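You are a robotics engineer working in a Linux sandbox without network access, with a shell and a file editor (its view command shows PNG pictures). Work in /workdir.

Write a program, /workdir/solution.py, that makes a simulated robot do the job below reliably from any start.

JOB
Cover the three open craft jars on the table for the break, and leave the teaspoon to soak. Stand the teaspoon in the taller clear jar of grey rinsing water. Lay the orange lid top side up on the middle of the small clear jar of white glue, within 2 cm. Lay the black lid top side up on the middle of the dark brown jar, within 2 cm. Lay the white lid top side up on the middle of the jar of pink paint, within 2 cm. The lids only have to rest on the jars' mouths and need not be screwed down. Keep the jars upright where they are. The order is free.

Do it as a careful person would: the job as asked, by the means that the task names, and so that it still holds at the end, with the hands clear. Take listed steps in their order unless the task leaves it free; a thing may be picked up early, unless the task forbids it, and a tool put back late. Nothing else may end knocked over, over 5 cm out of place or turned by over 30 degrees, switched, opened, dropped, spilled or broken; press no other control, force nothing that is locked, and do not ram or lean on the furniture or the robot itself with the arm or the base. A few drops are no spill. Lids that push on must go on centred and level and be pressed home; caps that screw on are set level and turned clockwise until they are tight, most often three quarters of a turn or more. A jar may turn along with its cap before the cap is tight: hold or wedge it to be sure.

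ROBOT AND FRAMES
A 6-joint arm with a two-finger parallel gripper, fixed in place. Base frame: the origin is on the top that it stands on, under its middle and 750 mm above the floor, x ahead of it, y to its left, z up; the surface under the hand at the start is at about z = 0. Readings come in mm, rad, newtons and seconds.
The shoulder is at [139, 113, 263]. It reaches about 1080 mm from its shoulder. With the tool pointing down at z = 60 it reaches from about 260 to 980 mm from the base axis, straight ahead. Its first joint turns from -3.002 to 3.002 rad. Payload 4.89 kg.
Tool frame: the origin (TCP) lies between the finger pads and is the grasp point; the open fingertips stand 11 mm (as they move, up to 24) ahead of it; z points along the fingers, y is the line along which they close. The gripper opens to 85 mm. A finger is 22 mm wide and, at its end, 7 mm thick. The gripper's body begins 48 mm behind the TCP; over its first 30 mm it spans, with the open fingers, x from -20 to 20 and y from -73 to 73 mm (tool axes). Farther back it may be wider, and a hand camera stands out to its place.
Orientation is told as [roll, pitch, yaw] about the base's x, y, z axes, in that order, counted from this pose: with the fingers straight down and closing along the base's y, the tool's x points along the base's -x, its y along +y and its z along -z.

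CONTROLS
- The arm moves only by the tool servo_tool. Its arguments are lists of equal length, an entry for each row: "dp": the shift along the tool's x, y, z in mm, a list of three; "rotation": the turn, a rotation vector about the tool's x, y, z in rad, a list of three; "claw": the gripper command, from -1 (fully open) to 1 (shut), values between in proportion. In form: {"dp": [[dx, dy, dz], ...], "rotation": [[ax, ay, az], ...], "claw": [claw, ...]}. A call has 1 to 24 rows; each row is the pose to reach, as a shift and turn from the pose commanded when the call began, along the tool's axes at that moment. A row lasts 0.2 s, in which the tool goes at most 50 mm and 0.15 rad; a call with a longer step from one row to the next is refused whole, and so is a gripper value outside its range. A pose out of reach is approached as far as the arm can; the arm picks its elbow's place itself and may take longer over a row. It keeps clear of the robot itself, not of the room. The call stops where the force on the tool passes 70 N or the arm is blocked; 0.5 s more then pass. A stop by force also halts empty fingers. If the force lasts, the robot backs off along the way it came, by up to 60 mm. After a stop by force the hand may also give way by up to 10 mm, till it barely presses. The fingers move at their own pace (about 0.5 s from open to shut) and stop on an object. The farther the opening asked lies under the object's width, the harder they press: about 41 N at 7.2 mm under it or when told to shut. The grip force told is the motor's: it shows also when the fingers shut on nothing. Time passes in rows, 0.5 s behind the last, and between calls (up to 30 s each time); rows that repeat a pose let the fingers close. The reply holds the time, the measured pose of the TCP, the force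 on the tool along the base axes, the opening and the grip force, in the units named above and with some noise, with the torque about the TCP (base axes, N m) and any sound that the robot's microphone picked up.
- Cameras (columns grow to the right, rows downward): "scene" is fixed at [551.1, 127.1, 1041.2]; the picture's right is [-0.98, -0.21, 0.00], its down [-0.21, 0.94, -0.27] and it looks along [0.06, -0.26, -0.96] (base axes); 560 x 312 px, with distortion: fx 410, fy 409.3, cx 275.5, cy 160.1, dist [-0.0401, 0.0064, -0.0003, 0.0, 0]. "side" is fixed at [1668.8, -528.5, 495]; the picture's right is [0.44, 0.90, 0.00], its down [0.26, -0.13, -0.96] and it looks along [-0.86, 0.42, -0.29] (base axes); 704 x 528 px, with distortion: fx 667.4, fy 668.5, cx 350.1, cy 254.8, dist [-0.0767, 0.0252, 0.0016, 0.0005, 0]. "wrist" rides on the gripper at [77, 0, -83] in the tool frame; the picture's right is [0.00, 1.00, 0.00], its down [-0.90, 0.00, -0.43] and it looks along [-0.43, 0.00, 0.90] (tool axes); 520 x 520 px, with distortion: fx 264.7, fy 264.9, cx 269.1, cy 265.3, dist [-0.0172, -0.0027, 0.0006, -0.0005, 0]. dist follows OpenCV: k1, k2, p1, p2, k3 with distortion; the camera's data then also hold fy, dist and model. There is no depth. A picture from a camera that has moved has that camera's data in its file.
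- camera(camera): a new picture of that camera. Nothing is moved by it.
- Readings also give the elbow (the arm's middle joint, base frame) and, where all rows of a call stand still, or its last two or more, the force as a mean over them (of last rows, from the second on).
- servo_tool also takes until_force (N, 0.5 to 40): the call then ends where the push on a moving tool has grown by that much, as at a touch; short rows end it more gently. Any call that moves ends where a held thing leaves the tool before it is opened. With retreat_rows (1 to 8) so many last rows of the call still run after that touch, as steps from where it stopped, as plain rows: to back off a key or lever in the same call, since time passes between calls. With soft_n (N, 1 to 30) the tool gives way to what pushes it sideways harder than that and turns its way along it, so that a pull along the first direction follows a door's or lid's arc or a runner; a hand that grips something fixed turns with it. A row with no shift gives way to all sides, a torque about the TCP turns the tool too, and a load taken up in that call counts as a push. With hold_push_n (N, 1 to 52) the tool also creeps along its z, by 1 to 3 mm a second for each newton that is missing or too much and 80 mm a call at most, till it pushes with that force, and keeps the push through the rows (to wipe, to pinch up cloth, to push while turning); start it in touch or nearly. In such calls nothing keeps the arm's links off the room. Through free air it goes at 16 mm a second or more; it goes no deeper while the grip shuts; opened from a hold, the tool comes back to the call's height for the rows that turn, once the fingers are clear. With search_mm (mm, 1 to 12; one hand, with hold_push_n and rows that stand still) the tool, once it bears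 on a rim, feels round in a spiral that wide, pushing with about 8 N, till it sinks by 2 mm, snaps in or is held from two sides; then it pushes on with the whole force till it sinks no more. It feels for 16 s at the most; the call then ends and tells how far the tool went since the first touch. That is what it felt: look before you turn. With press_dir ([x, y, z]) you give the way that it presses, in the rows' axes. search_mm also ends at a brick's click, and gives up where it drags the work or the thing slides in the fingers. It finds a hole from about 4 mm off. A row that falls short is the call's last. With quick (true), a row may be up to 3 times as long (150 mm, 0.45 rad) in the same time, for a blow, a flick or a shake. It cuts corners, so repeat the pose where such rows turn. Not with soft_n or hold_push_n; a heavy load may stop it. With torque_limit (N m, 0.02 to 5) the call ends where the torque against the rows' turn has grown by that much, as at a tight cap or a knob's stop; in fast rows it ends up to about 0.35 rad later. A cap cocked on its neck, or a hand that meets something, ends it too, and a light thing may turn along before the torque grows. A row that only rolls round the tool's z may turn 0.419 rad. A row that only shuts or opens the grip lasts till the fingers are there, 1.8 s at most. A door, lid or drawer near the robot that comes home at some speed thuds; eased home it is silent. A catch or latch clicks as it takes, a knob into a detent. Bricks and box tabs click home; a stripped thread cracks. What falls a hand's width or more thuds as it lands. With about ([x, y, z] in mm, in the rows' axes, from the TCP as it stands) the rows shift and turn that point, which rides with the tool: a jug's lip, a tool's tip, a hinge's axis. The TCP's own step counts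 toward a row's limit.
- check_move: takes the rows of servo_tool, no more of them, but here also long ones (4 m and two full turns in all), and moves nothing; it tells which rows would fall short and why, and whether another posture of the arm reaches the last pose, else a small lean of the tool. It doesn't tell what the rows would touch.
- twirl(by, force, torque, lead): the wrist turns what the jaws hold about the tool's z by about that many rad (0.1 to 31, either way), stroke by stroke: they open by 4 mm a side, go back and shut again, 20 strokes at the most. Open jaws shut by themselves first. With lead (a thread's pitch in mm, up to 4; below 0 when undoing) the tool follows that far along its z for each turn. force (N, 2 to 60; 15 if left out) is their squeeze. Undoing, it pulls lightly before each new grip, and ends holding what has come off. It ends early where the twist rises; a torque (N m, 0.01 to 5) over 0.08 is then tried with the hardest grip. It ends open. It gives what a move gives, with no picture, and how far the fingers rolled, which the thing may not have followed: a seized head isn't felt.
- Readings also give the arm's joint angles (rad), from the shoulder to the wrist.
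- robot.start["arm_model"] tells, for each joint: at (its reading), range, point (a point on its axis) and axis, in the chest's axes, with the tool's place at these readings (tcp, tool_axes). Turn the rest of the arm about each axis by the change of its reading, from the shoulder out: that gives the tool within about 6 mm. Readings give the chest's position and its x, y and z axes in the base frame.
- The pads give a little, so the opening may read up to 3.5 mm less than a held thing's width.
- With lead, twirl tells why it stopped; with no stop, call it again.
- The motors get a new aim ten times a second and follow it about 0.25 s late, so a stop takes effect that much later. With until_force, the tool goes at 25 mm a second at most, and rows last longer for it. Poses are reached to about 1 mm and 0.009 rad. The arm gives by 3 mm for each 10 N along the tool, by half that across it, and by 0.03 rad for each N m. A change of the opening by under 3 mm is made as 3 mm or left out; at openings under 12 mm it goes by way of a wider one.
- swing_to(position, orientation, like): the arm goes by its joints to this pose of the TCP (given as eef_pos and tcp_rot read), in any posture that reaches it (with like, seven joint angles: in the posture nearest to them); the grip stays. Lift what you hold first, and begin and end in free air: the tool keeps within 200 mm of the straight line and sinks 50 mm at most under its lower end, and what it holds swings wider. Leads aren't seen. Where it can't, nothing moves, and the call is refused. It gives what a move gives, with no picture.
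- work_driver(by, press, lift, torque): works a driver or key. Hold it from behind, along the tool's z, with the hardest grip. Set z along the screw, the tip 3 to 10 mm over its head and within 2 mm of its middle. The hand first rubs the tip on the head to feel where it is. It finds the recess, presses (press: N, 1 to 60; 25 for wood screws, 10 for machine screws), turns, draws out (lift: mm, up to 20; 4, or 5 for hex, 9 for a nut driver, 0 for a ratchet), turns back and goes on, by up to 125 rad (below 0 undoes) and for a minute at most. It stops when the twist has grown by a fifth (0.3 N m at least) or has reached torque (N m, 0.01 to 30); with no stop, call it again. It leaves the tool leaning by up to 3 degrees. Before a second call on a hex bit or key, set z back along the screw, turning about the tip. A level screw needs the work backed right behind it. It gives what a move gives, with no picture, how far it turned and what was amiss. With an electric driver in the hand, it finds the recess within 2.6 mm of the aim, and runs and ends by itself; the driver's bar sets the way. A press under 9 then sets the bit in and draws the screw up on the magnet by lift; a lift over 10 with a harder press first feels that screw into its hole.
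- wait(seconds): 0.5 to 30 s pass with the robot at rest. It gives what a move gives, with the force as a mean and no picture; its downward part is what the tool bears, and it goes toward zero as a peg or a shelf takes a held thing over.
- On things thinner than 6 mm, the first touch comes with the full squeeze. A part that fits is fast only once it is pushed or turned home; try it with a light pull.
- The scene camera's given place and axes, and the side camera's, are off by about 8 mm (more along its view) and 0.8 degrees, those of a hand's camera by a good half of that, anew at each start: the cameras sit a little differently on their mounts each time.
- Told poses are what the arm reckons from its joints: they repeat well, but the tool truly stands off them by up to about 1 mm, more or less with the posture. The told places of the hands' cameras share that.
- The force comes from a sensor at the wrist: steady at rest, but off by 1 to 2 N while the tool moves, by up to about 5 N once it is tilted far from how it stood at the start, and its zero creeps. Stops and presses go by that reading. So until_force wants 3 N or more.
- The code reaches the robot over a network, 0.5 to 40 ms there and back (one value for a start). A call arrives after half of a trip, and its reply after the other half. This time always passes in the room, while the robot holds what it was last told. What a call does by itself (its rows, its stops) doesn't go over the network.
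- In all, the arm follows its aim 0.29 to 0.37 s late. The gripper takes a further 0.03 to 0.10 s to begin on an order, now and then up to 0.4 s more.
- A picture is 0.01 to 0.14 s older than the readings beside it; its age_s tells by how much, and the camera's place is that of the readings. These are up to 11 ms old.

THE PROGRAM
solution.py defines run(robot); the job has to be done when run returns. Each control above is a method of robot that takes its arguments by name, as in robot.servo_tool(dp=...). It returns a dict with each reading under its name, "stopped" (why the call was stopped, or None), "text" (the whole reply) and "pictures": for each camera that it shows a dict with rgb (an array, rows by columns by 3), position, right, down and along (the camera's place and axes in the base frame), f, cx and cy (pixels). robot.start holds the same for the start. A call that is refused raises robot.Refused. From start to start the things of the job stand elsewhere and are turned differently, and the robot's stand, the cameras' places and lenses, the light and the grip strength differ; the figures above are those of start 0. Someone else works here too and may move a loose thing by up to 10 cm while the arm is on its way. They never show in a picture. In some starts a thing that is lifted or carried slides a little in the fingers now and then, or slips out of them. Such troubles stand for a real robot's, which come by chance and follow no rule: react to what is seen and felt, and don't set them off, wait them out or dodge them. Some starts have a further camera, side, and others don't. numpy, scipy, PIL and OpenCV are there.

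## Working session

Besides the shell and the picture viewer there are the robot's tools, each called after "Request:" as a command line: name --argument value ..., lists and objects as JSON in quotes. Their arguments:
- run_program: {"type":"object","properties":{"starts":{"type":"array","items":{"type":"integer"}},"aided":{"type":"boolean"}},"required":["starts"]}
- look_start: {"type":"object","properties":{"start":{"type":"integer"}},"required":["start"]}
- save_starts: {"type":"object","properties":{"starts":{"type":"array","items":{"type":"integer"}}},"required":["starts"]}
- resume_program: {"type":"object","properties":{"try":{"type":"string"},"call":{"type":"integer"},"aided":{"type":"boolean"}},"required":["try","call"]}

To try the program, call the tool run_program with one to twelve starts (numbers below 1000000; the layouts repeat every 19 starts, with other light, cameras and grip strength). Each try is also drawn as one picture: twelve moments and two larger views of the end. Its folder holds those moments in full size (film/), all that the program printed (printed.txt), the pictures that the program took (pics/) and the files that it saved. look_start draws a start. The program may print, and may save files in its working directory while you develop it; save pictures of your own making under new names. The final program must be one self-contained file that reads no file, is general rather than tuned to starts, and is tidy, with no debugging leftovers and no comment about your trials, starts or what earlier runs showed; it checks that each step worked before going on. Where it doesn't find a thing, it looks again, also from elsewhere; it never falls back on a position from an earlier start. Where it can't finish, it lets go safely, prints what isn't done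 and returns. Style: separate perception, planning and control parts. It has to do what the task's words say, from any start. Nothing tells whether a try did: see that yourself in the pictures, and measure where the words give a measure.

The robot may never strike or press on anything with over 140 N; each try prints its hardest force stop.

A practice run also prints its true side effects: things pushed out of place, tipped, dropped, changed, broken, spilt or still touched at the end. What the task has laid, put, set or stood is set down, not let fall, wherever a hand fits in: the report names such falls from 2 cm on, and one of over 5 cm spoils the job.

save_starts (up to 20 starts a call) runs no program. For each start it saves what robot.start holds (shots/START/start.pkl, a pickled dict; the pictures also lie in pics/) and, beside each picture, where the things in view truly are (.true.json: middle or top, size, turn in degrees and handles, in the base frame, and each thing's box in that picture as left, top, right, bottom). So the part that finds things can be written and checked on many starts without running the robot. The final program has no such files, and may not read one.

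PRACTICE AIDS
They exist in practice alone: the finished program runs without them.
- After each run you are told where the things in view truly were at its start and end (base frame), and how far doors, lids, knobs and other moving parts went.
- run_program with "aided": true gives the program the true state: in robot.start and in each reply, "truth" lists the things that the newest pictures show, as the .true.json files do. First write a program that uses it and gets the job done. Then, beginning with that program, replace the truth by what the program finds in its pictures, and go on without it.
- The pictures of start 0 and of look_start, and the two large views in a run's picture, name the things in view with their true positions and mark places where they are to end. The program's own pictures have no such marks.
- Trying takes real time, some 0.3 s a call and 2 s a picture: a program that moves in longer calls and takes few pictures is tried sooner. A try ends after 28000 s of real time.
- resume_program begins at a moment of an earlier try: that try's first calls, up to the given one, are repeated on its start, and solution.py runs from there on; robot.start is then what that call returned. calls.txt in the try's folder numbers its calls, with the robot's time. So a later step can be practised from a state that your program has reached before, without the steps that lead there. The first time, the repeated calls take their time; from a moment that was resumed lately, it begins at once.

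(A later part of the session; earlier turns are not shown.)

View /workdir/view/scene_a.png

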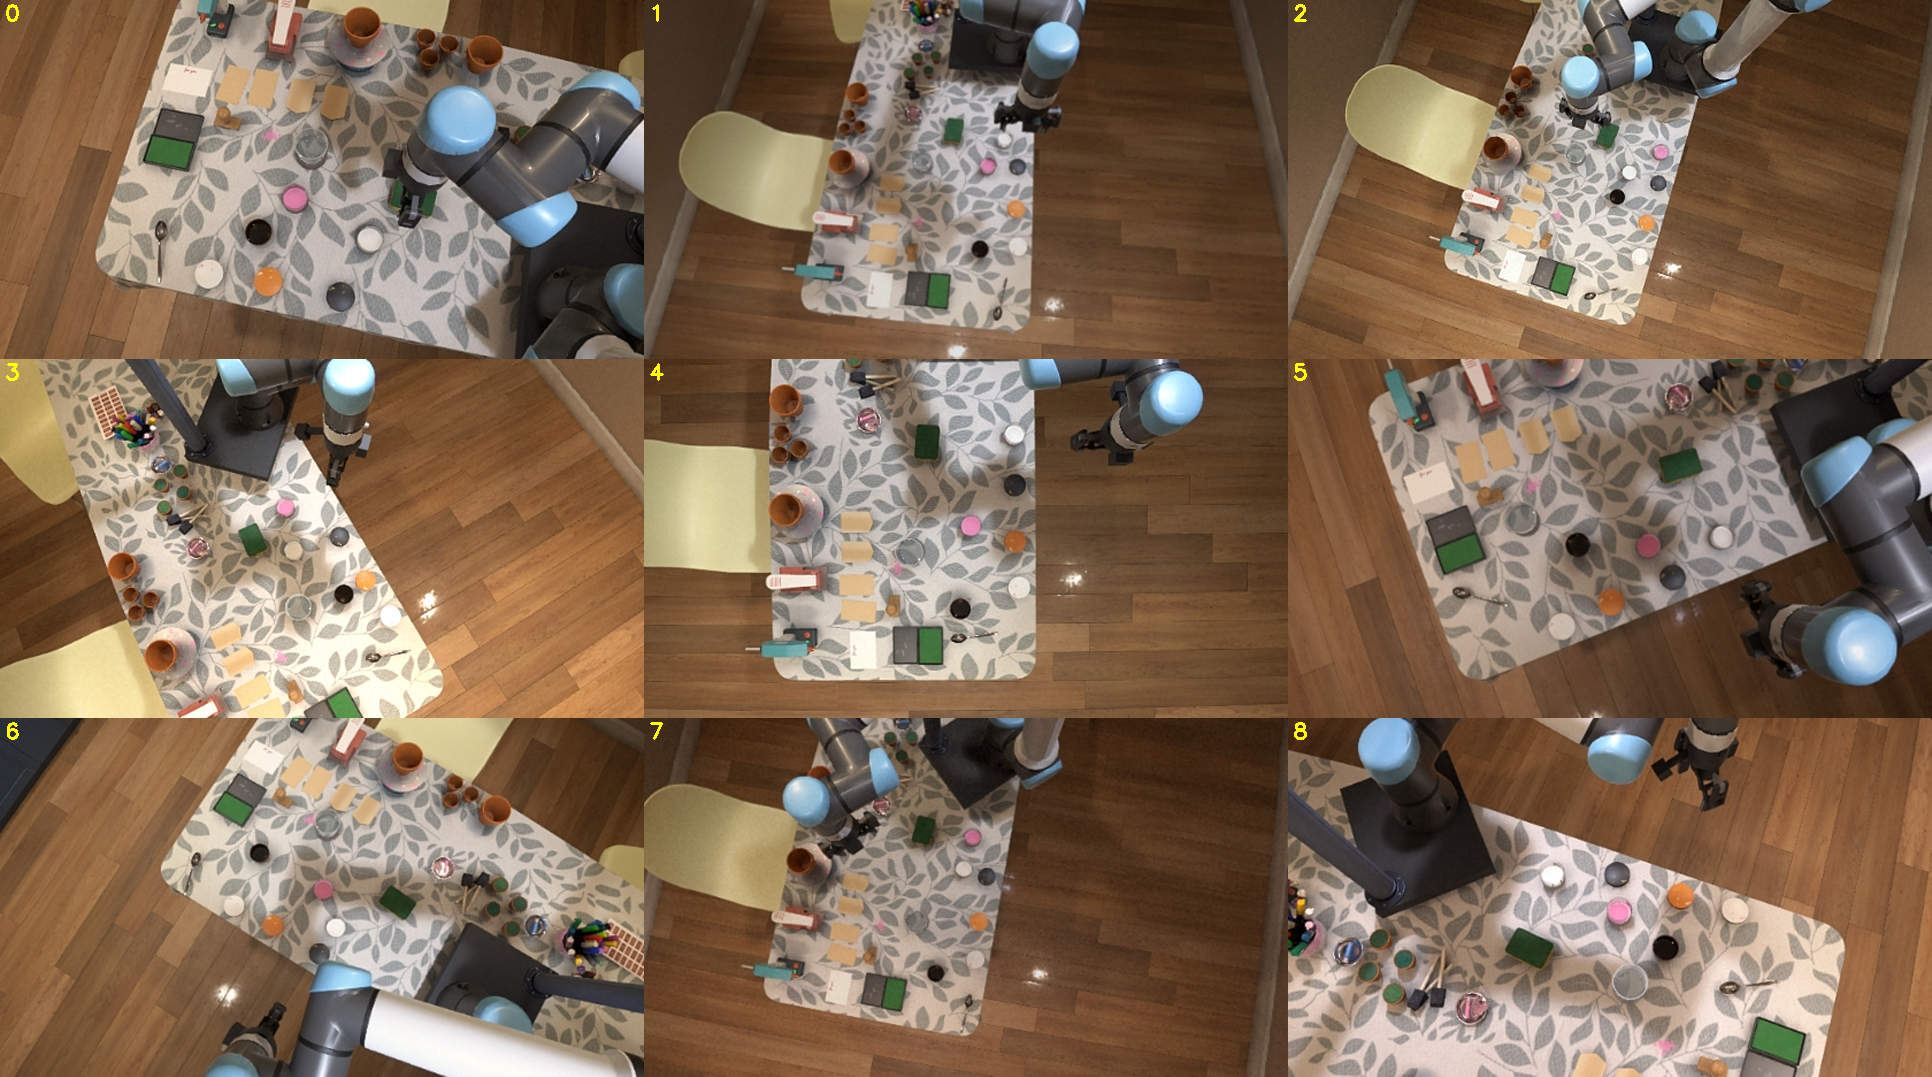

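View /workdir/view/scene_b.png

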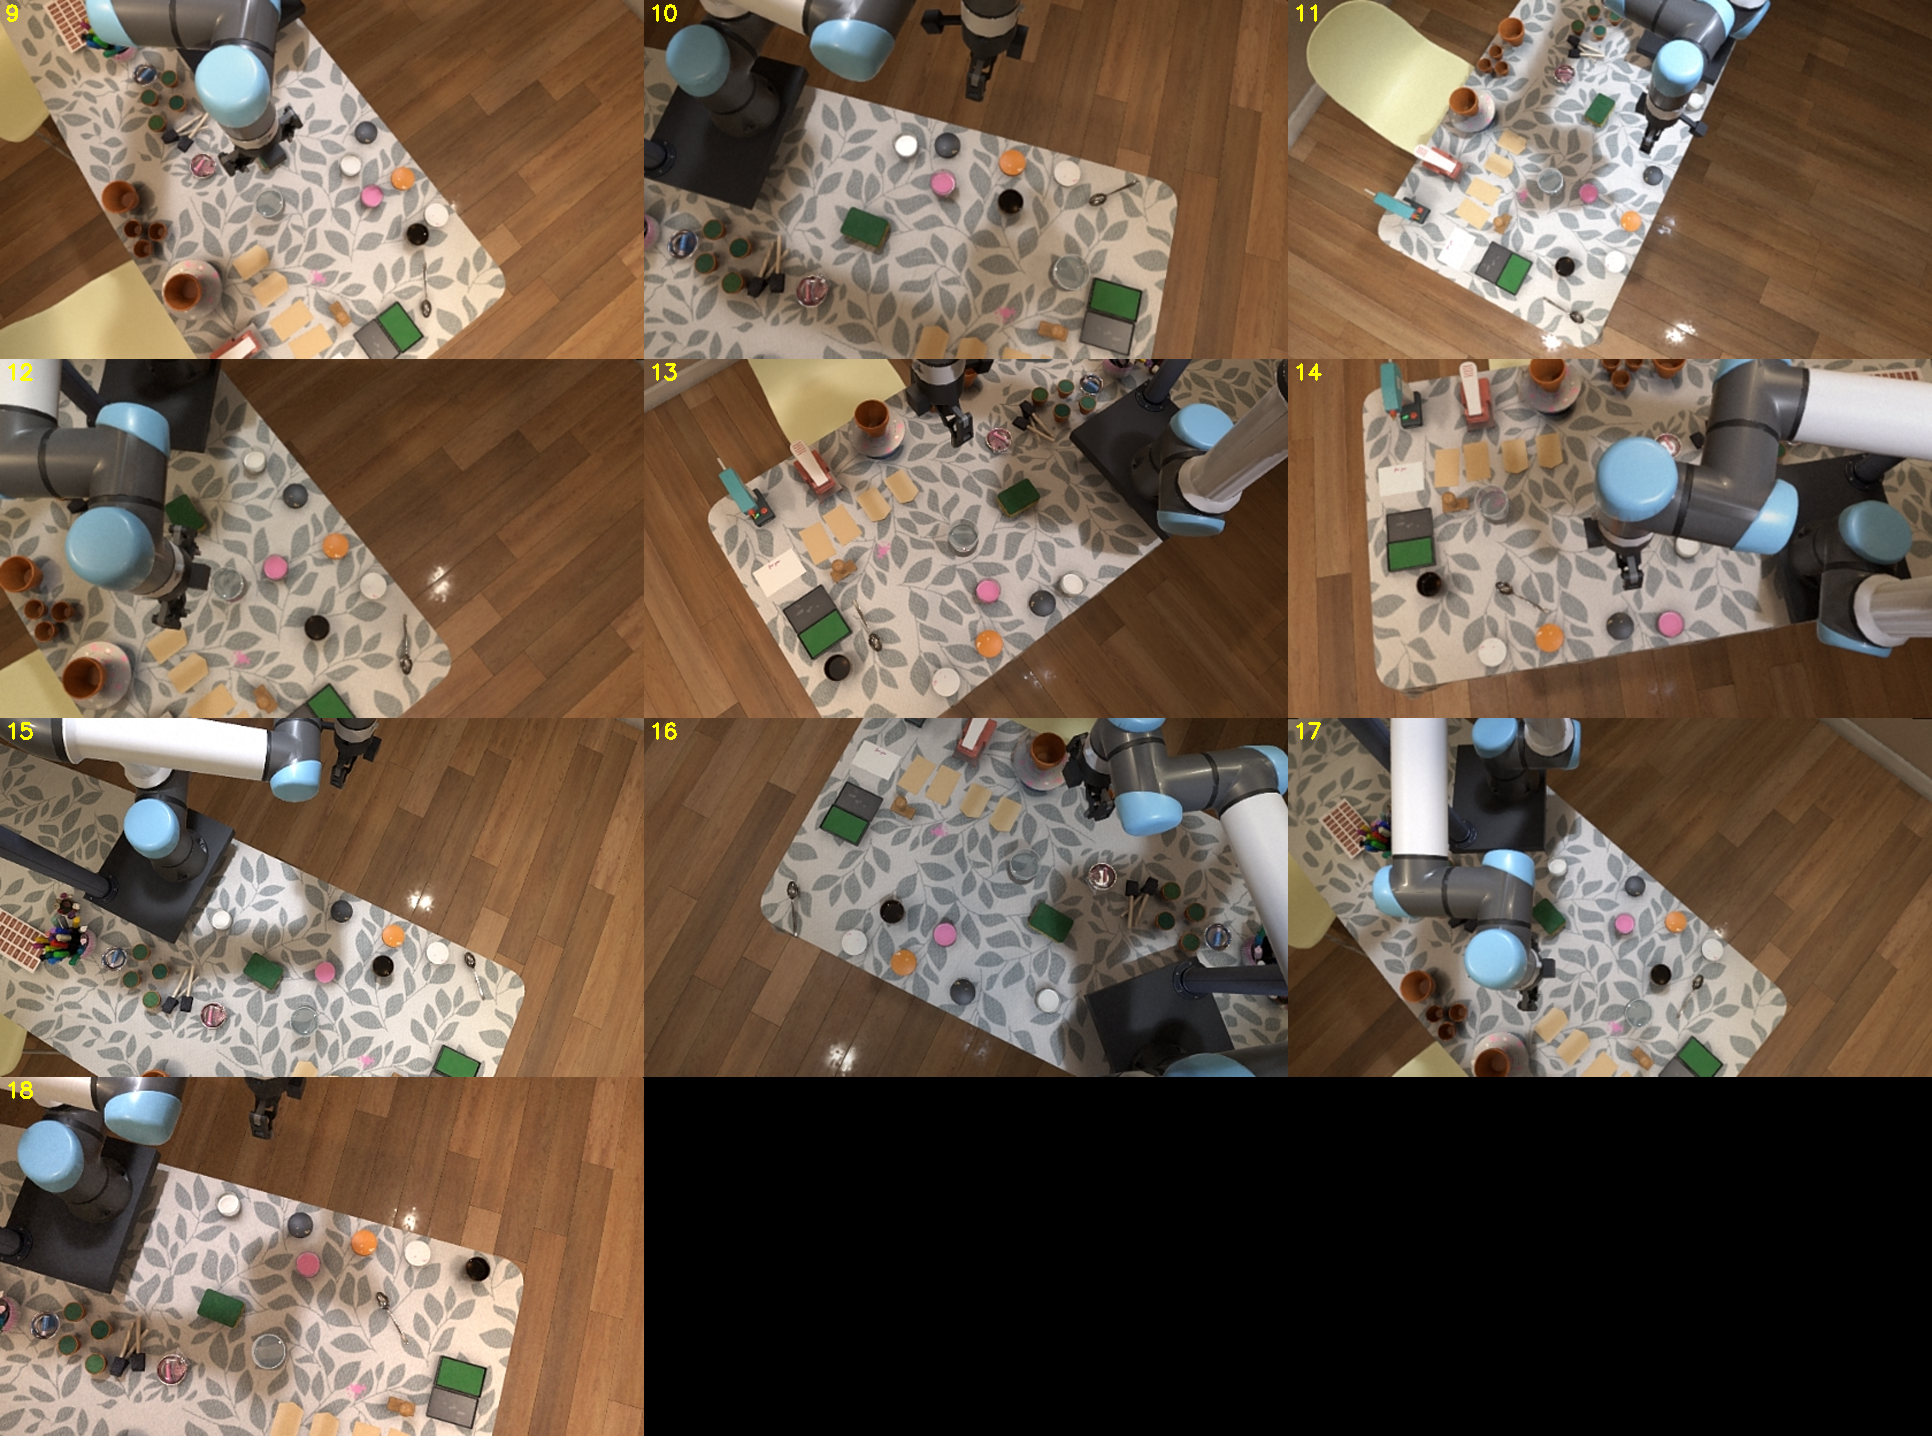

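View /workdir/view/wrist_a.png

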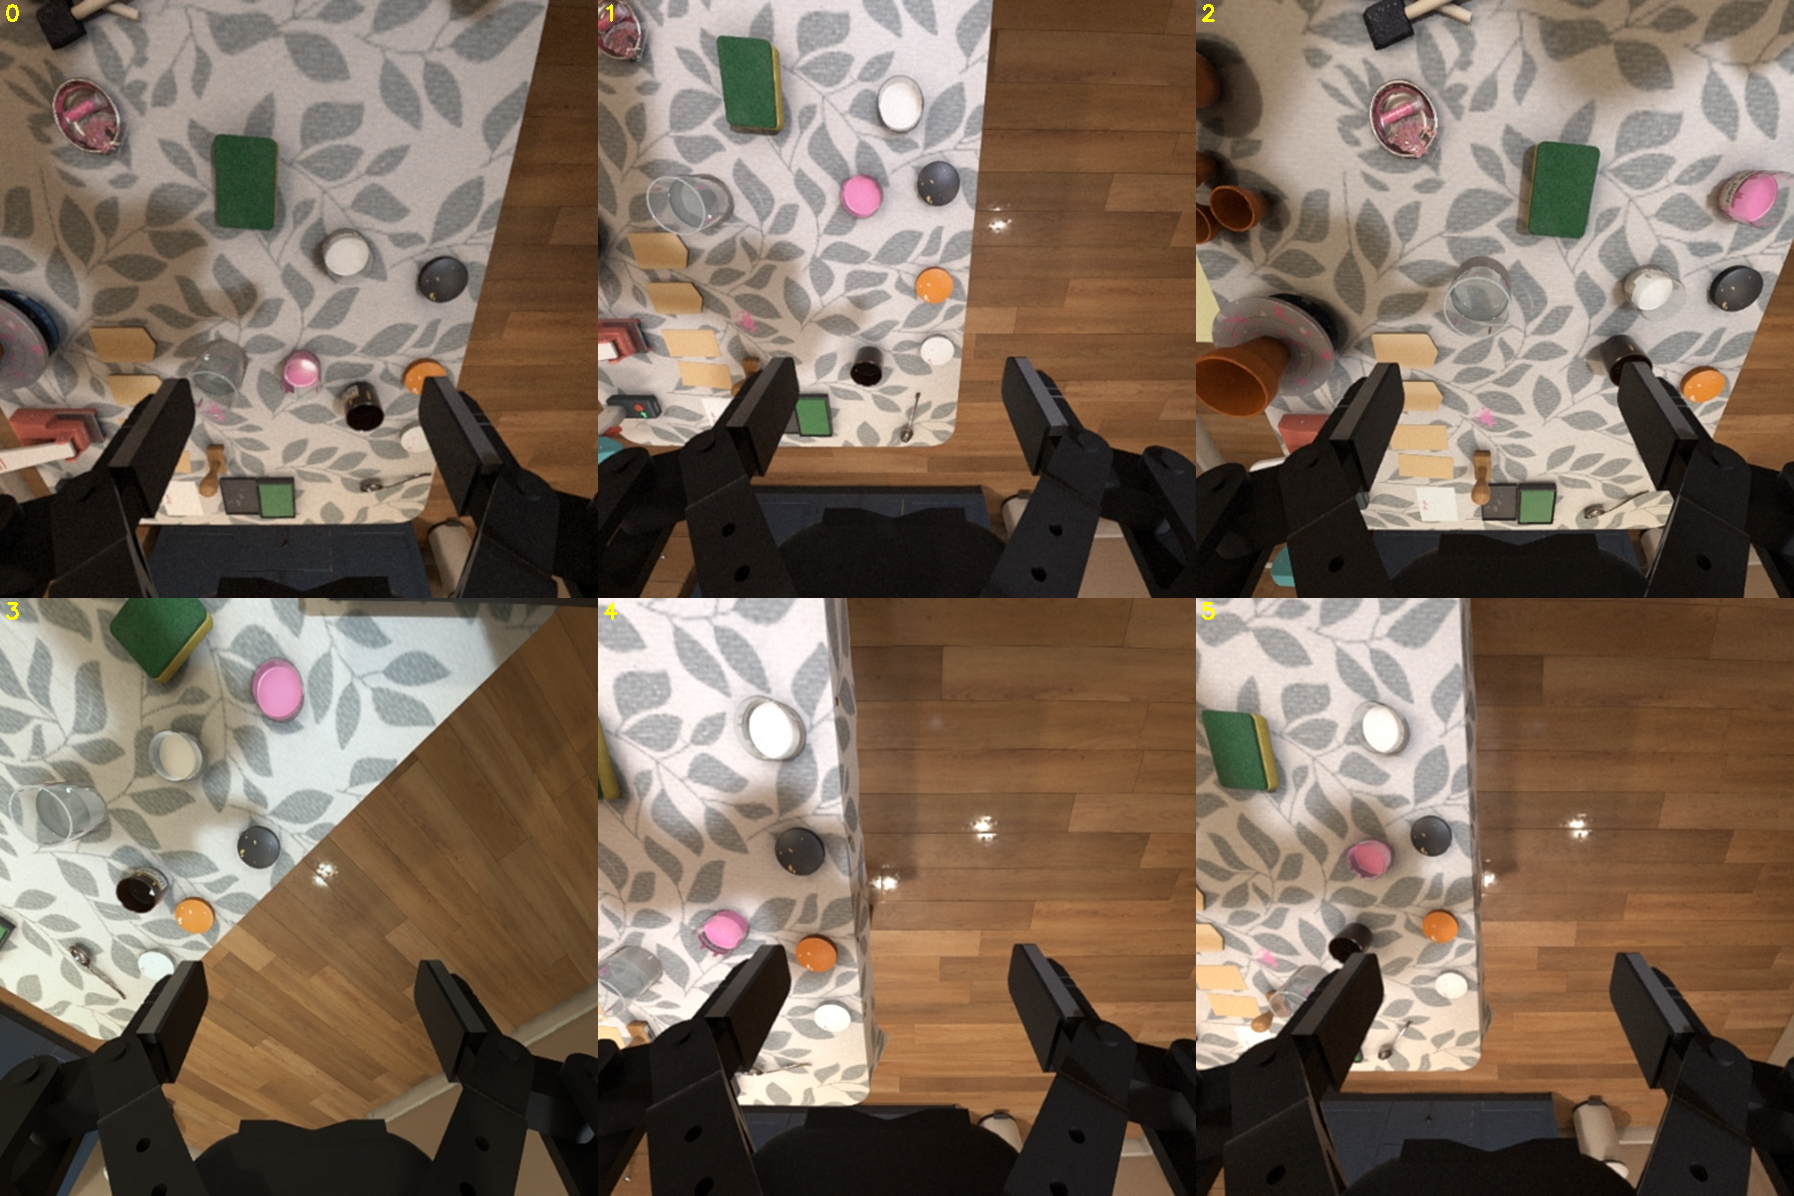

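View /workdir/view/side_a.png

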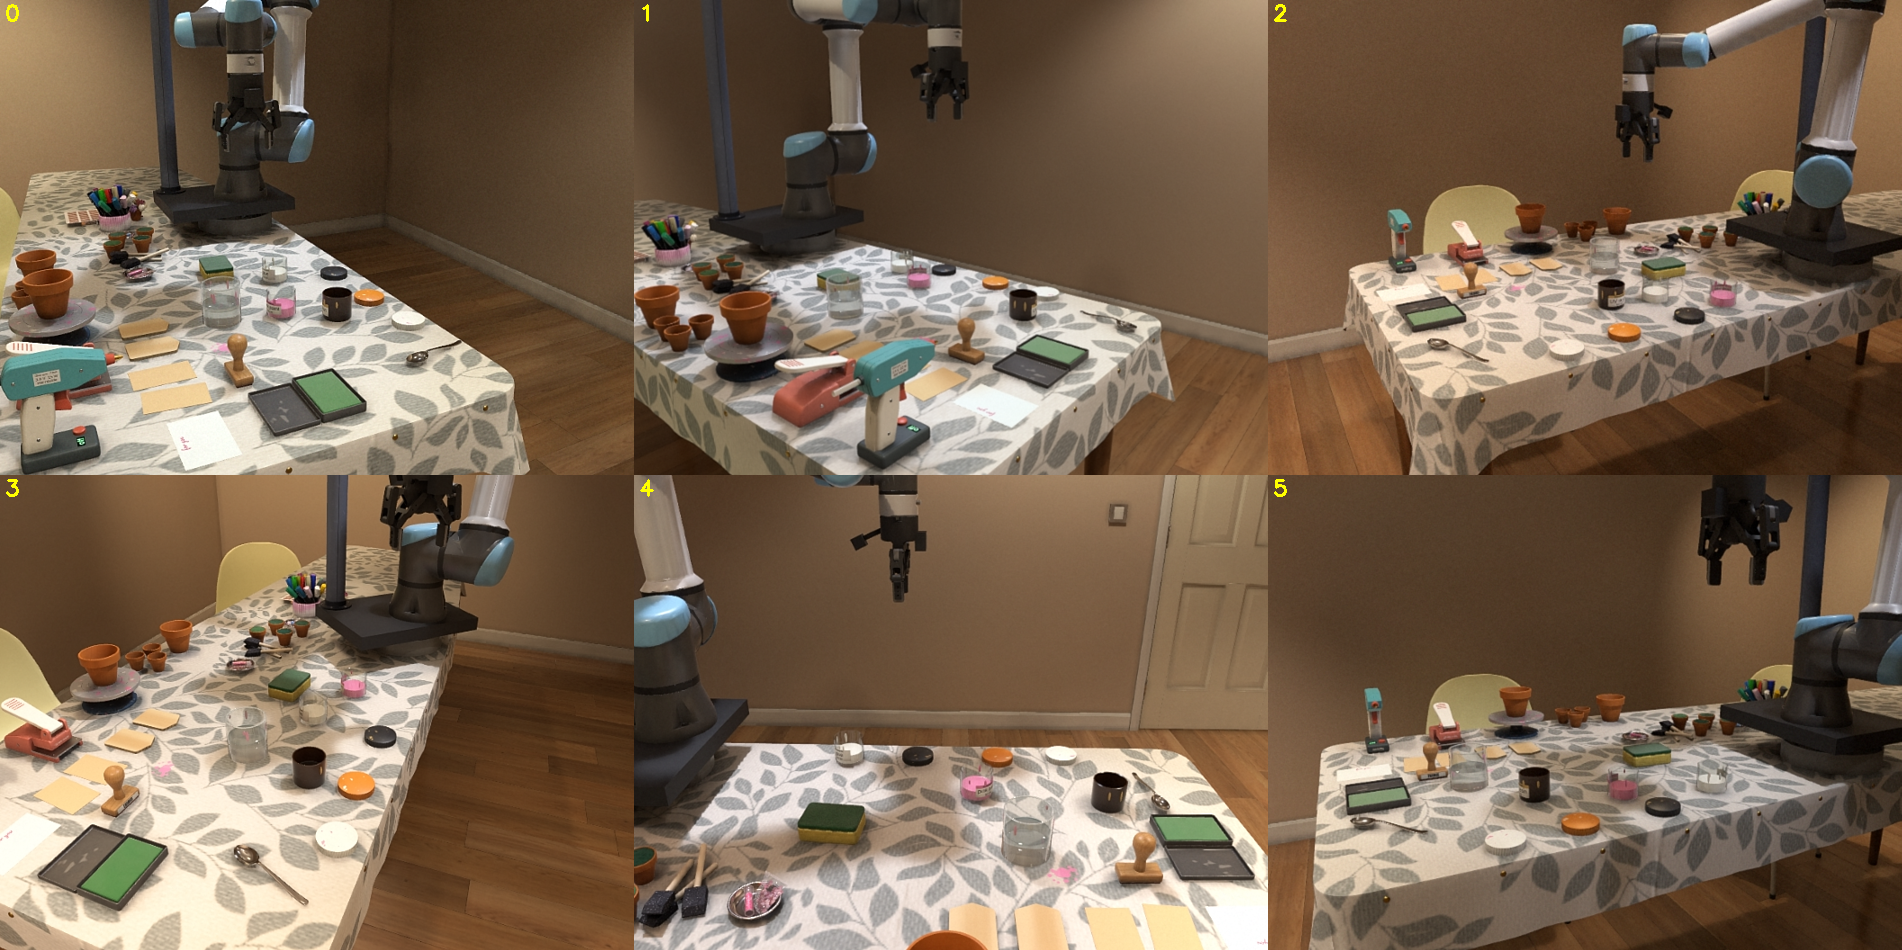

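```bash
cd /workdir; python3 -c "
import pickle,numpy as np
np.set_printoptions(precision=2,suppress=True,linewidth=200)
for s in range(19):
    d=pickle.load(open(f'shots/{s}/start.pkl','rb'))
    m=d['arm_model']
    P=np.array(m['point']);A=np.array(m['axis'])
    w=d['pictures']['wrist']
    print(s,P[0],np.linalg.norm(np.diff(np.vstack([P[[0,1,3,4,5,6]],m['tcp']]),axis=0),axis=1),np.array(m['range'])[[0,6]].ravel(), d['chest axes'][0], w['f'],w['cx'],w['cy'],w['dist'], w['position']-np.array(d['eef_pos']))
"
cat > crop.py <<'E'
import pickle,sys,cv2,json,numpy as np
names=['teaspoon','water jar','glue jar','pink paint jar','resin jar','glue jar lid','resin jar lid','pink paint jar lid']
rows=[]
for s in [0,3,4,8,14,17]:
    d=pickle.load(open(f'shots/{s}/start.pkl','rb'))
    im=d['pictures']['side']['rgb'][:,:,::-1]
    T={t['name']:t for t in json.load(open(f'shots/{s}/pics/000_side.true.json'))['things']}
    r=[]
    for n in names:
        if n in T and 'box' in T[n]:
            b=T[n]['box'];c=((b[0]+b[2])/2,(b[1]+b[3])/2); w=int(max(b[2]-b[0],b[3]-b[1])*1.25)
            r.append(cv2.resize(cv2.getRectSubPix(np.ascontiguousarray(im),(w,w),c),(230,230),interpolation=cv2.INTER_CUBIC))
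        else: r.append(np.zeros((230,230,3),np.uint8))
    rows.append(np.hstack(r))
cv2.imwrite('view/crops.png',np.vstack(rows))
E
python3 crop.py
```

```text
0 [60.  0.  0.] [137.96 444.79 392.   127.03 141.42 142.  ] [-2.97  2.97 -3.05  3.05] [1.0, 0.0004, 0.0] 264.7 269.1 265.3 [-0.02 -0.    0.   -0.    0.  ] [-76.9   0.8  83.7]
1 [60.  0.  0.] [137.99 444.73 392.   126.98 141.46 142.1 ] [-2.97  2.97 -3.05  3.05] [1.0, 0.0004, 0.0] 264.7 269.1 265.3 [-0.02 -0.    0.   -0.    0.  ] [-77.2   0.8  83.3]
2 [60.  0.  0.] [138.02 444.77 391.98 126.96 141.48 142.  ] [-2.97  2.97 -3.05  3.05] [1.0, 0.0, 0.0] 264.7 269.1 265.3 [-0.02 -0.    0.   -0.    0.  ] [-76.6   0.5  83.2]
3 [60.  0.  0.] [137.97 444.72 391.94 126.99 141.36 142.1 ] [-2.97  2.97 -3.05  3.05] [1.0, 0.0, 0.0] 264.7 269.1 265.3 [-0.02 -0.    0.   -0.    0.  ] [-77.2   0.3  83.1]
4 [60.  0.  0.] [138.04 444.73 392.03 126.97 141.52 142.  ] [-2.97  2.97 -3.05  3.05] [1.0, 0.0, 0.0] 264.7 269.1 265.3 [-0.02 -0.    0.   -0.    0.  ] [-77.9  -0.3  83.3]
5 [60.  0.  0.] [137.97 444.78 392.06 127.02 141.47 142.1 ] [-2.97  2.97 -3.05  3.05] [1.0, 0.0, 0.0] 264.7 269.1 265.3 [-0.02 -0.    0.   -0.    0.  ] [-77.5   0.4  83.2]
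6 [60.  0.  0.] [138.02 444.78 392.03 127.03 141.38 142.1 ] [-2.97  2.97 -3.05  3.05] [1.0, 0.0, 0.0] 264.7 269.1 265.3 [-0.02 -0.    0.   -0.    0.  ] [-76.1  -0.7  83.7]
7 [60.  0.  0.] [137.96 444.75 392.07 127.01 141.41 142.1 ] [-2.97  2.97 -3.05  3.05] [1.0, 0.0, 0.0] 264.7 269.1 265.3 [-0.02 -0.    0.   -0.    0.  ] [-77.6  -0.4  83.4]
8 [60.  0.  0.] [138.03 444.74 392.01 127.   141.41 142.  ] [-2.97  2.97 -3.05  3.05] [1.0, 0.0, 0.0] 264.7 269.1 265.3 [-0.02 -0.    0.   -0.    0.  ] [-76.2  -0.4  83.6]
9 [60.  0.  0.] [137.99 444.75 392.06 126.93 141.45 142.1 ] [-2.97  2.97 -3.05  3.05] [1.0, 0.0004, 0.0] 264.7 269.1 265.3 [-0.02 -0.    0.   -0.    0.  ] [-76.    0.1  83.4]
10 [60.  0.  0.] [137.97 444.74 392.03 127.   141.45 142.  ] [-2.97  2.97 -3.05  3.05] [1.0, 0.0004, 0.0] 264.7 269.1 265.3 [-0.02 -0.    0.   -0.    0.  ] [-76.4  -0.8  83.4]
11 [60.  0.  0.] [137.99 444.79 391.96 126.94 141.49 142.  ] [-2.97  2.97 -3.05  3.05] [1.0, -0.0004, 0.0] 264.7 269.1 265.3 [-0.02 -0.    0.   -0.    0.  ] [-77.2   0.   83.4]
12 [60.  0.  0.] [137.99 444.71 392.05 127.01 141.43 142.1 ] [-2.97  2.97 -3.05  3.05] [1.0, -0.0002, 0.0] 264.7 269.1 265.3 [-0.02 -0.    0.   -0.    0.  ] [-77.5   0.1  83.2]
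13 [60.  0.  0.] [137.97 444.71 392.05 127.01 141.41 142.  ] [-2.97  2.97 -3.05  3.05] [1.0, 0.0, 0.0] 264.7 269.1 265.3 [-0.02 -0.    0.   -0.    0.  ] [-76.8  -0.4  83.3]
14 [60.  0.  0.] [137.97 444.75 391.98 127.02 141.38 142.1 ] [-2.97  2.97 -3.05  3.05] [1.0, 0.0004, 0.0] 264.7 269.1 265.3 [-0.02 -0.    0.   -0.    0.  ] [-76.1   0.4  83.2]
15 [60.  0.  0.] [137.99 444.79 392.05 127.03 141.46 142.  ] [-2.97  2.97 -3.05  3.05] [1.0, 0.0004, 0.0] 264.7 269.1 265.3 [-0.02 -0.    0.   -0.    0.  ] [-77.9  -0.1  83.4]
16 [60.  0.  0.] [137.96 444.71 391.98 126.97 141.36 142.1 ] [-2.97  2.97 -3.05  3.05] [1.0, -0.0002, 0.0] 264.7 269.1 265.3 [-0.02 -0.    0.   -0.    0.  ] [-77.   -0.4  83.3]
17 [60.  0.  0.] [138.03 444.8  391.98 127.01 141.49 142.  ] [-2.97  2.97 -3.05  3.05] [1.0, 0.0, 0.0] 264.7 269.1 265.3 [-0.02 -0.    0.   -0.    0.  ] [-76.7  -0.2  82.9]
18 [60.  0.  0.] [138.04 444.78 391.95 126.9  141.44 142.1 ] [-2.97  2.97 -3.05  3.05] [1.0, 0.0, 0.0] 264.7 269.1 265.3 [-0.02 -0.    0.   -0.    0.  ] [-76.6  -0.7  83.4]
```

View /workdir/view/crops.png

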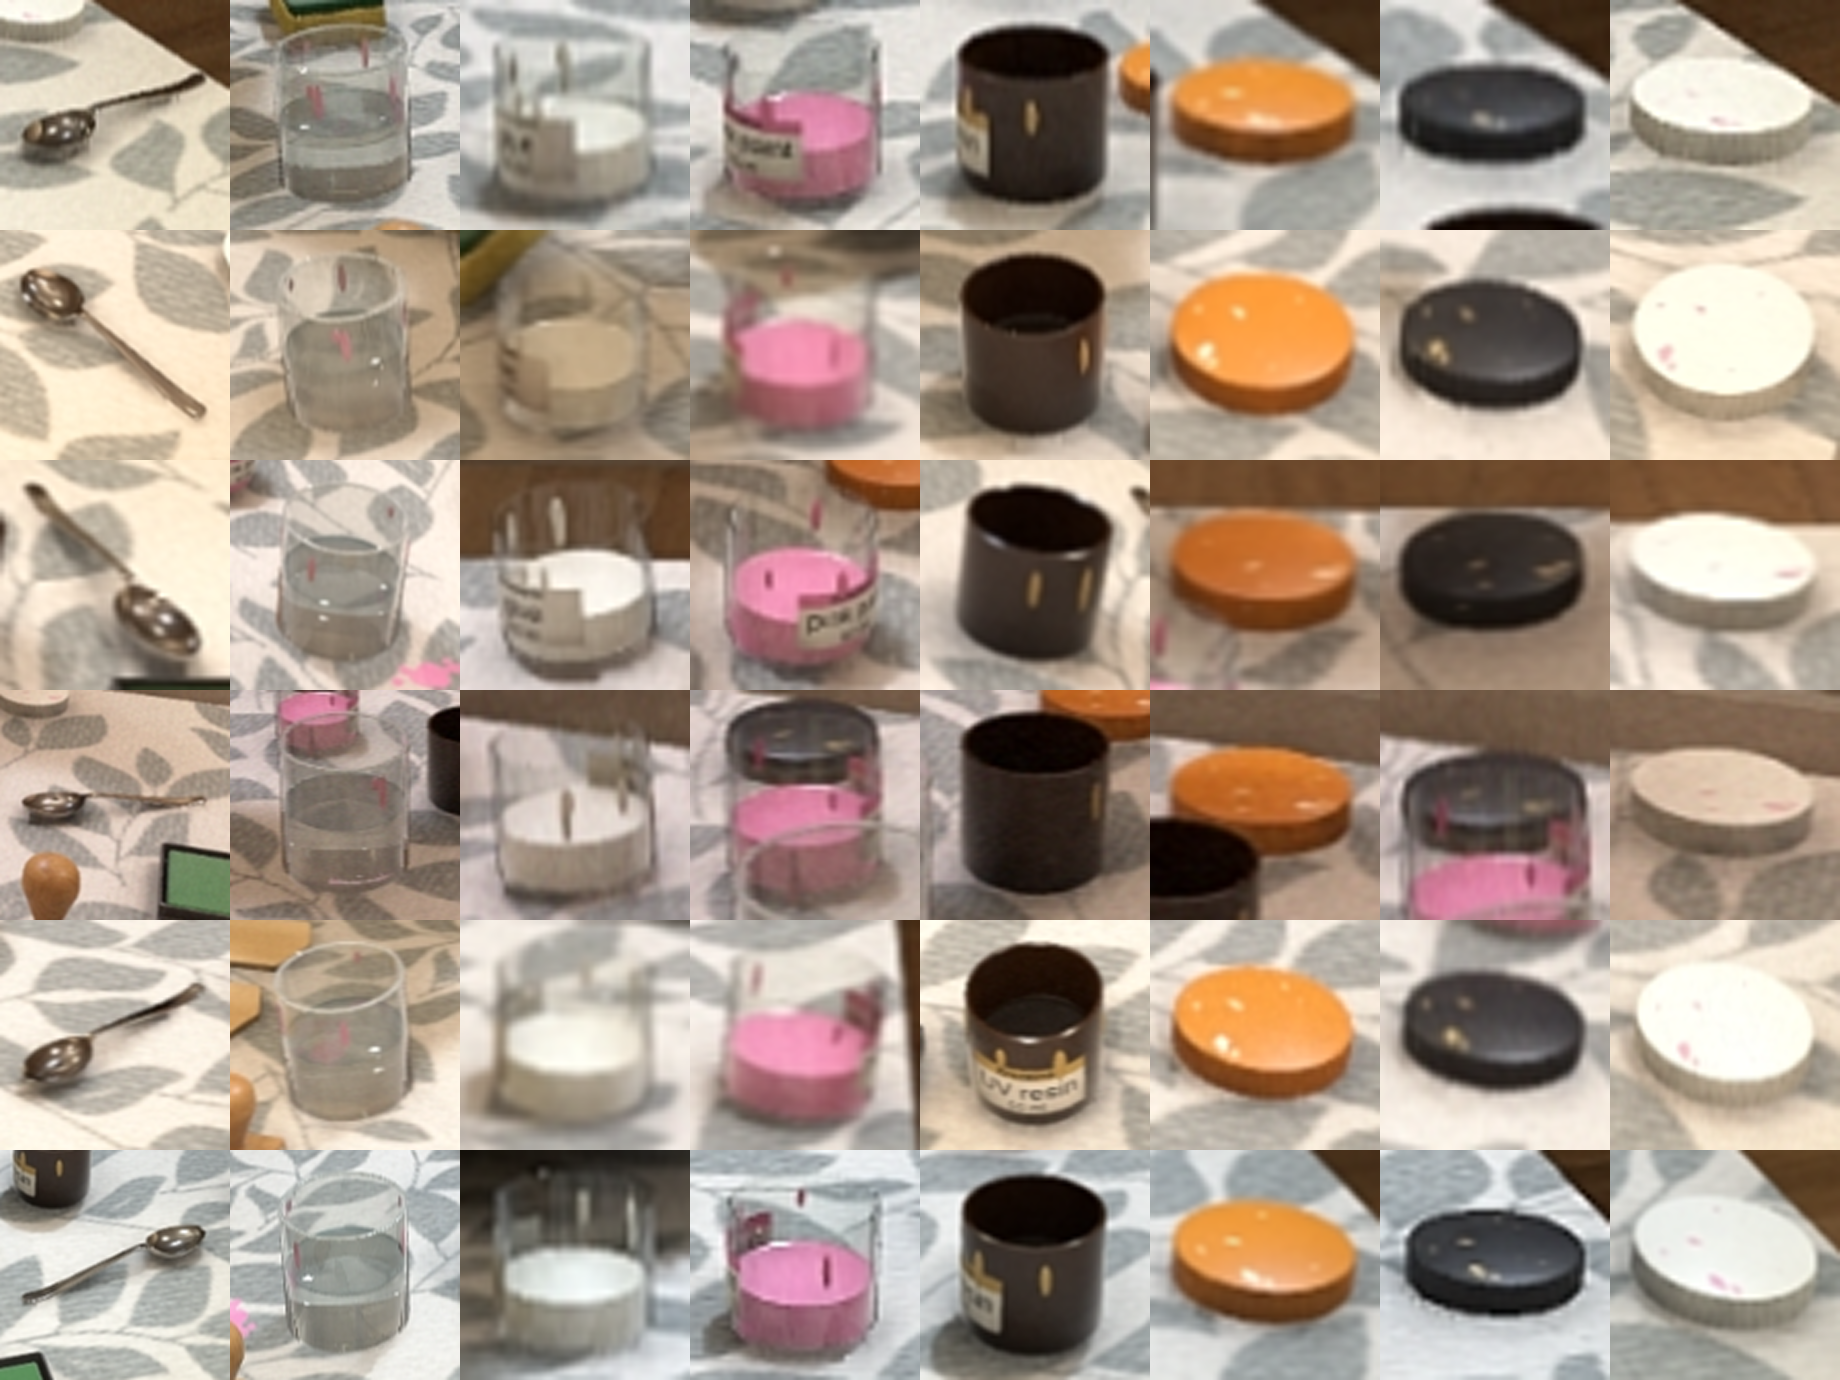

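```bash
mkdir -p /workdir/dev; cd /workdir/dev; cat > base.py <<'E'
import numpy as np, cv2, pickle, json, time
from scipy.spatial.transform import Rotation
np.set_printoptions(precision=2,suppress=True,linewidth=200)
DOWN = np.diag([-1.0, 1.0, -1.0])
UP = np.array([0,0,1.0])
def rot(v): return Rotation.from_rotvec(v).as_matrix()
def tool_axes(rpy): return Rotation.from_euler('xyz', rpy).as_matrix() @ DOWN
def ori(yaw, pitch=0.0, roll=0.0): return tool_axes([roll,pitch,yaw])
def tip_ahead(w):
    return 24.0-13.0*(1-np.sqrt(1-((w/2-5)/57)**2))/(1-np.sqrt(1-(37.5/57)**2))
def claw(w): return float(np.clip(1-2*w/85.0,-1,1))
class Hand:
    def __init__(s, robot):
        s.robot=robot; s.r=robot.start; s.claw=-1.0; s.shots=[]
    @property
    def p(s): return np.array(s.r['eef_pos'],float)
    @property
    def R(s): return tool_axes(s.r['tcp_rot'])
    def rows(s, poses, **kw):
        for i in range(0,len(poses),24):
            p,R=s.p,s.R
            ch=poses[i:i+24]
            dp=[(R.T@(q-p)).tolist() for q,_ in ch]
            rv=[Rotation.from_matrix(R.T@Q).as_rotvec().tolist() for _,Q in ch]
            s.r=s.robot.servo_tool(dp=dp,rotation=rv,claw=[s.claw]*len(ch),**kw)
            if s.r['stopped']:
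                print('stopped',s.r['stopped']); break
        return s.r
    def move(s,p,R=None,step=35,turn=0.11,**kw):
        p=np.array(p,float); R=s.R if R is None else R
        p0,R0=s.p,s.R
        rv=Rotation.from_matrix(R0.T@R).as_rotvec()
        n=max(1,int(np.ceil(max(np.linalg.norm(p-p0)/step,np.linalg.norm(rv)/turn))))
        return s.rows([(p0+(p-p0)*t,R0@rot(rv*t)) for t in np.arange(1,n+1)/n],**kw)
    def grip(s,w):
        s.claw=claw(w)
        s.r=s.robot.servo_tool(dp=[[0,0,0]]*2,rotation=[[0,0,0]]*2,claw=[s.claw]*2)
        return s.r
    def shot(s,tag,cam='wrist'):
        r=s.robot.camera(camera=cam)
        s.shots.append(dict(tag=tag,cam=cam,pic=r['pictures'][cam],reply={k:v for k,v in r.items() if k!='pictures'},last={k:v for k,v in s.r.items() if k!='pictures'}))
        return r
    def say(s,tag):
        r=s.r
        print(tag,'t',r['t'],r['eef_pos'],r['tcp_rot'],'F',r['wrist_force'],'w',r['grip_width'],r['grasp_force'],r['stopped'],'pics',list(r.get('pictures',{})))
    def save(s): pickle.dump(s.shots,open('shots.pkl','wb'))
E
cat > e1.py <<'E'
def run(robot):
    h=Hand(robot)
    T={t['name']:t for t in robot.start['truth']}
    print(list(robot.start.keys()))
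    r=h.shot('start'); print(r.keys()); print(r['text'])
    h.move([600,-60,300],ori(0)); h.say('survey'); print(h.r['text']); h.shot('survey')
    try:
        for tgt in ([221,-102,60],[1100,0,60]):
            c=robot.check_move(dp=[(h.R.T@(np.array(tgt)-h.p)).tolist()],rotation=[[0,0,0]],claw=[-1]); print(c)
    except Exception as e: print('ERR',e)
    for n in ['glue jar','pink paint jar','resin jar','water jar','glue jar lid','resin jar lid','pink paint jar lid','teaspoon']:
        c=np.array(T[n]['centre'])
        h.move([c[0]+20,c[1],130],ori(0)); h.say(n); h.shot(n)
    # fingertip reach
    for w in (0,30,63,85):
        h.move([560,-120,130],ori(0)); h.grip(w); h.say('grip %d'%w); h.shot('grip%d'%w)
        h.move([560,-120,35]); h.move([560,-120,0],step=2,until_force=4); h.say('touch'); print(h.r['text'])
        h.r=robot.wait(seconds=0.5); h.say('rest')
    h.move([560,-120,130],ori(0))
    for lid,jar,off in (('glue jar lid','glue jar',0),('resin jar lid','resin jar',4),('pink paint jar lid','pink paint jar',10)):
        T.update({t['name']:t for t in h.shot('sc','scene')['truth']})
        c=np.array(T[lid]['centre']); j=np.array(T[jar]['centre'])
        h.grip(85); h.move([c[0],c[1],110],ori(0)); h.move([c[0],c[1],20.5]); h.say('at lid'); h.shot('at '+lid)
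        h.grip(52); h.say('gripped'); h.shot('held '+lid)
        h.move([c[0],c[1],110]); h.say('lifted'); h.shot('lifted '+lid)
        h.move([j[0]+60,j[1],130]); h.shot('near '+jar)
        h.move([j[0]+off,j[1],85]); h.say('over'); h.shot('over '+jar)
        h.move([j[0]+off,j[1],50],step=2,until_force=3); h.say('down'); h.shot('down '+jar); h.shot('side','side')
        h.grip(85); h.say('open'); h.move([j[0],j[1],150]); r=h.shot('done '+jar); h.shot('side','side')
        print([t for t in r['truth'] if t['name'] in (lid,jar)])
    h.save()
E
cat base.py e1.py > ../solution.py
```

```text
(no output)
```

Request:
run_program --starts '[0]' --aided true

```text
start 0: the program ran to its end; ended at 97 s after 106 calls; force stops 0; side effects: none; picture: runs/002_start0/film.png
truly, at the start (base frame, mm): teaspoon middle [921.0, 55.0, 7.0], turned -77.0 degrees; water jar middle [638.0, -237.0, 40.0], turned -169.0 degrees; glue jar lid middle [670.0, 70.0, 7.0], turned 90.0 degrees; glue jar middle [471.0, -61.0, 25.0], turned 20.0 degrees; resin jar lid middle [510.0, 70.0, 7.0], turned 90.0 degrees; resin jar middle [710.0, -26.0, 25.0], turned -23.0 degrees; pink paint jar lid middle [800.0, 80.0, 7.0], turned 90.0 degrees; pink paint jar middle [650.0, -119.0, 25.0], turned 18.0 degrees; sponge middle [390.0, -175.0, 16.0]; sequin sachet middle [337.0, -328.0, 10.0], turned 87.0 degrees; stopper middle [305.0, -322.0, 10.0], turned -147.0 degrees; steel dish middle [321.0, -342.0, 6.0], turned 90.0 degrees; glitter tube middle [313.0, -343.0, 8.0], turned -147.0 degrees; foam brush middle [229.0, -307.0, 13.0], turned 106.0 degrees; plywood plaque middle [610.0, -379.0, 3.0], turned 90.0 degrees; foam brush middle [201.0, -326.0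, 15.0], turned 94.0 degrees
truly, at the end (base frame, mm): teaspoon middle [921.0, 55.0, 7.0], turned -77.0 degrees; water jar middle [638.0, -237.0, 40.0], turned -169.0 degrees; glue jar lid middle [471.0, -61.0, 50.0], turned 90.0 degrees; glue jar middle [471.0, -61.0, 25.0], turned 20.0 degrees; resin jar lid middle [715.0, -28.0, 53.0], turned 90.0 degrees; resin jar middle [710.0, -26.0, 25.0], turned -23.0 degrees; pink paint jar lid middle [663.0, -123.0, 52.0], turned 87.0 degrees; pink paint jar middle [650.0, -119.0, 25.0], turned 18.0 degrees; rubber stamp middle [850.0, -275.0, 39.0], turned -180.0 degrees; sponge middle [390.0, -175.0, 16.0]; plywood plaque middle [610.0, -379.0, 3.0], turned 90.0 degrees; plywood plaque middle [695.0, -379.0, 3.0], turned 90.0 degrees; mount card middle [790.0, -385.0, 1.0], turned -180.0 degrees; ink pad middle [965.0, -209.0, 8.0], turned -180.0 degrees; mount card middle [865.0, -380.0, 1.0], turned 174.0 degrees; sequin sachet middle [337.0, -328.0, 10.0], turned 87.0 degrees
truly, parts that move: wheel plate turns from 0 (shut) to 360 (open) degrees: -0 at the start, -0 to -0 on the way, -0 at the end
3.0, 57.0]}, {'name': 'glue jar', 'centre': [471.0, -61.0, 25.0], 'size': [58.0, 58.0, 50.0], 'yaw': 20.0, 'tilt': 0, 'foot_top_z': [0.0, 50.0]}]
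at lid t 70.9 [510.6, 70.0, 21.0] [-0.003, -0.004, 0.0] F [0.4, -0.3, 0.0] w 85.1 0.1 None pics []
gripped t 72.2 [510.4, 70.0, 20.9] [-0.003, -0.004, 0.0] F [0.4, -0.3, 0.4] w 63.6 40.9 None pics []
lifted t 73.5 [509.9, 70.1, 110.1] [-0.003, -0.004, 0.0] F [0.8, -0.2, -0.7] w 63.6 40.4 None pics []
over t 77.1 [714.4, -26.6, 85.2] [-0.003, -0.006, -0.002] F [1.1, -0.9, 0.5] w 63.6 40.9 None pics []
stopped stopped in row 10: the force on the tool changed by as much as was asked; the commanded pose now lies on the row's line, as far along as the tool got
down t 79.7 [714.5, -26.1, 70.5] [-0.003, -0.004, 0.0] F [0.9, -0.2, 1.3] w 63.6 40.9 stopped in row 10: the force on the tool changed by as much as was asked; the commanded pose now lies on the row's line, as far along as the tool got pics []
open t 81.0 [714.5, -26.1, 70.5] [-0.003, -0.004, 0.0] F [0.9, 0.0, 0.7] w 85.1 0.1 None pics []
[{'name': 'resin jar lid', 'centre': [715.0, -28.0, 53.0], 'size': [63.0, 63.0, 14.0], 'yaw': 90.0, 'tilt': 15, 'foot_top_z': [35.0, 70.0]}, {'name': 'resin jar', 'centre': [710.0, -26.0, 25.0], 'size': [58.0, 58.0, 50.0], 'yaw': -23.0, 'tilt': 0, 'foot_top_z': [0.0, 50.0]}]
at lid t 86.3 [800.5, 79.4, 21.0] [0.002, 0.004, 0.0] F [0.1, -0.2, 0.7] w 85.1 0.0 None pics []
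gripped t 87.6 [800.5, 79.4, 21.1] [0.002, 0.004, 0.0] F [0.0, 0.0, 0.6] w 63.6 40.5 None pics []
lifted t 88.9 [799.2, 80.3, 109.7] [0.003, 0.004, 0.0] F [0.4, -0.1, -0.7] w 63.6 41.3 None pics []
over t 92.1 [659.9, -119.4, 85.2] [0.003, 0.001, 0.0] F [0.6, -0.1, 0.3] w 63.6 41.2 None pics []
stopped stopped in row 9: the force on the tool changed by as much as was asked; the commanded pose now lies on the row's line, as far along as the tool got
down t 94.5 [660.3, -119.6, 71.0] [0.003, 0.003, 0.0] F [0.0, 0.4, 0.6] w 63.6 40.6 stopped in row 9: the force on the tool changed by as much as was asked; the commanded pose now lies on the row's line, as far along as the tool got pics []
open t 95.8 [660.3, -119.6, 70.9] [0.003, 0.003, 0.0] F [0.1, 0.0, -0.1] w 85.1 0.0 None pics []
[{'name': 'pink paint jar lid', 'centre': [663.0, -123.0, 52.0], 'size': [63.0, 63.0, 14.0], 'yaw': 87.0, 'tilt': 22, 'foot_top_z': [31.0, 73.0]}, {'name': 'pink paint jar', 'centre': [650.0, -119.0, 25.0], 'size': [58.0, 58.0, 50.0], 'yaw': 18.0, 'tilt': 0, 'foot_top_z': [0.0, 50.0]}]
```

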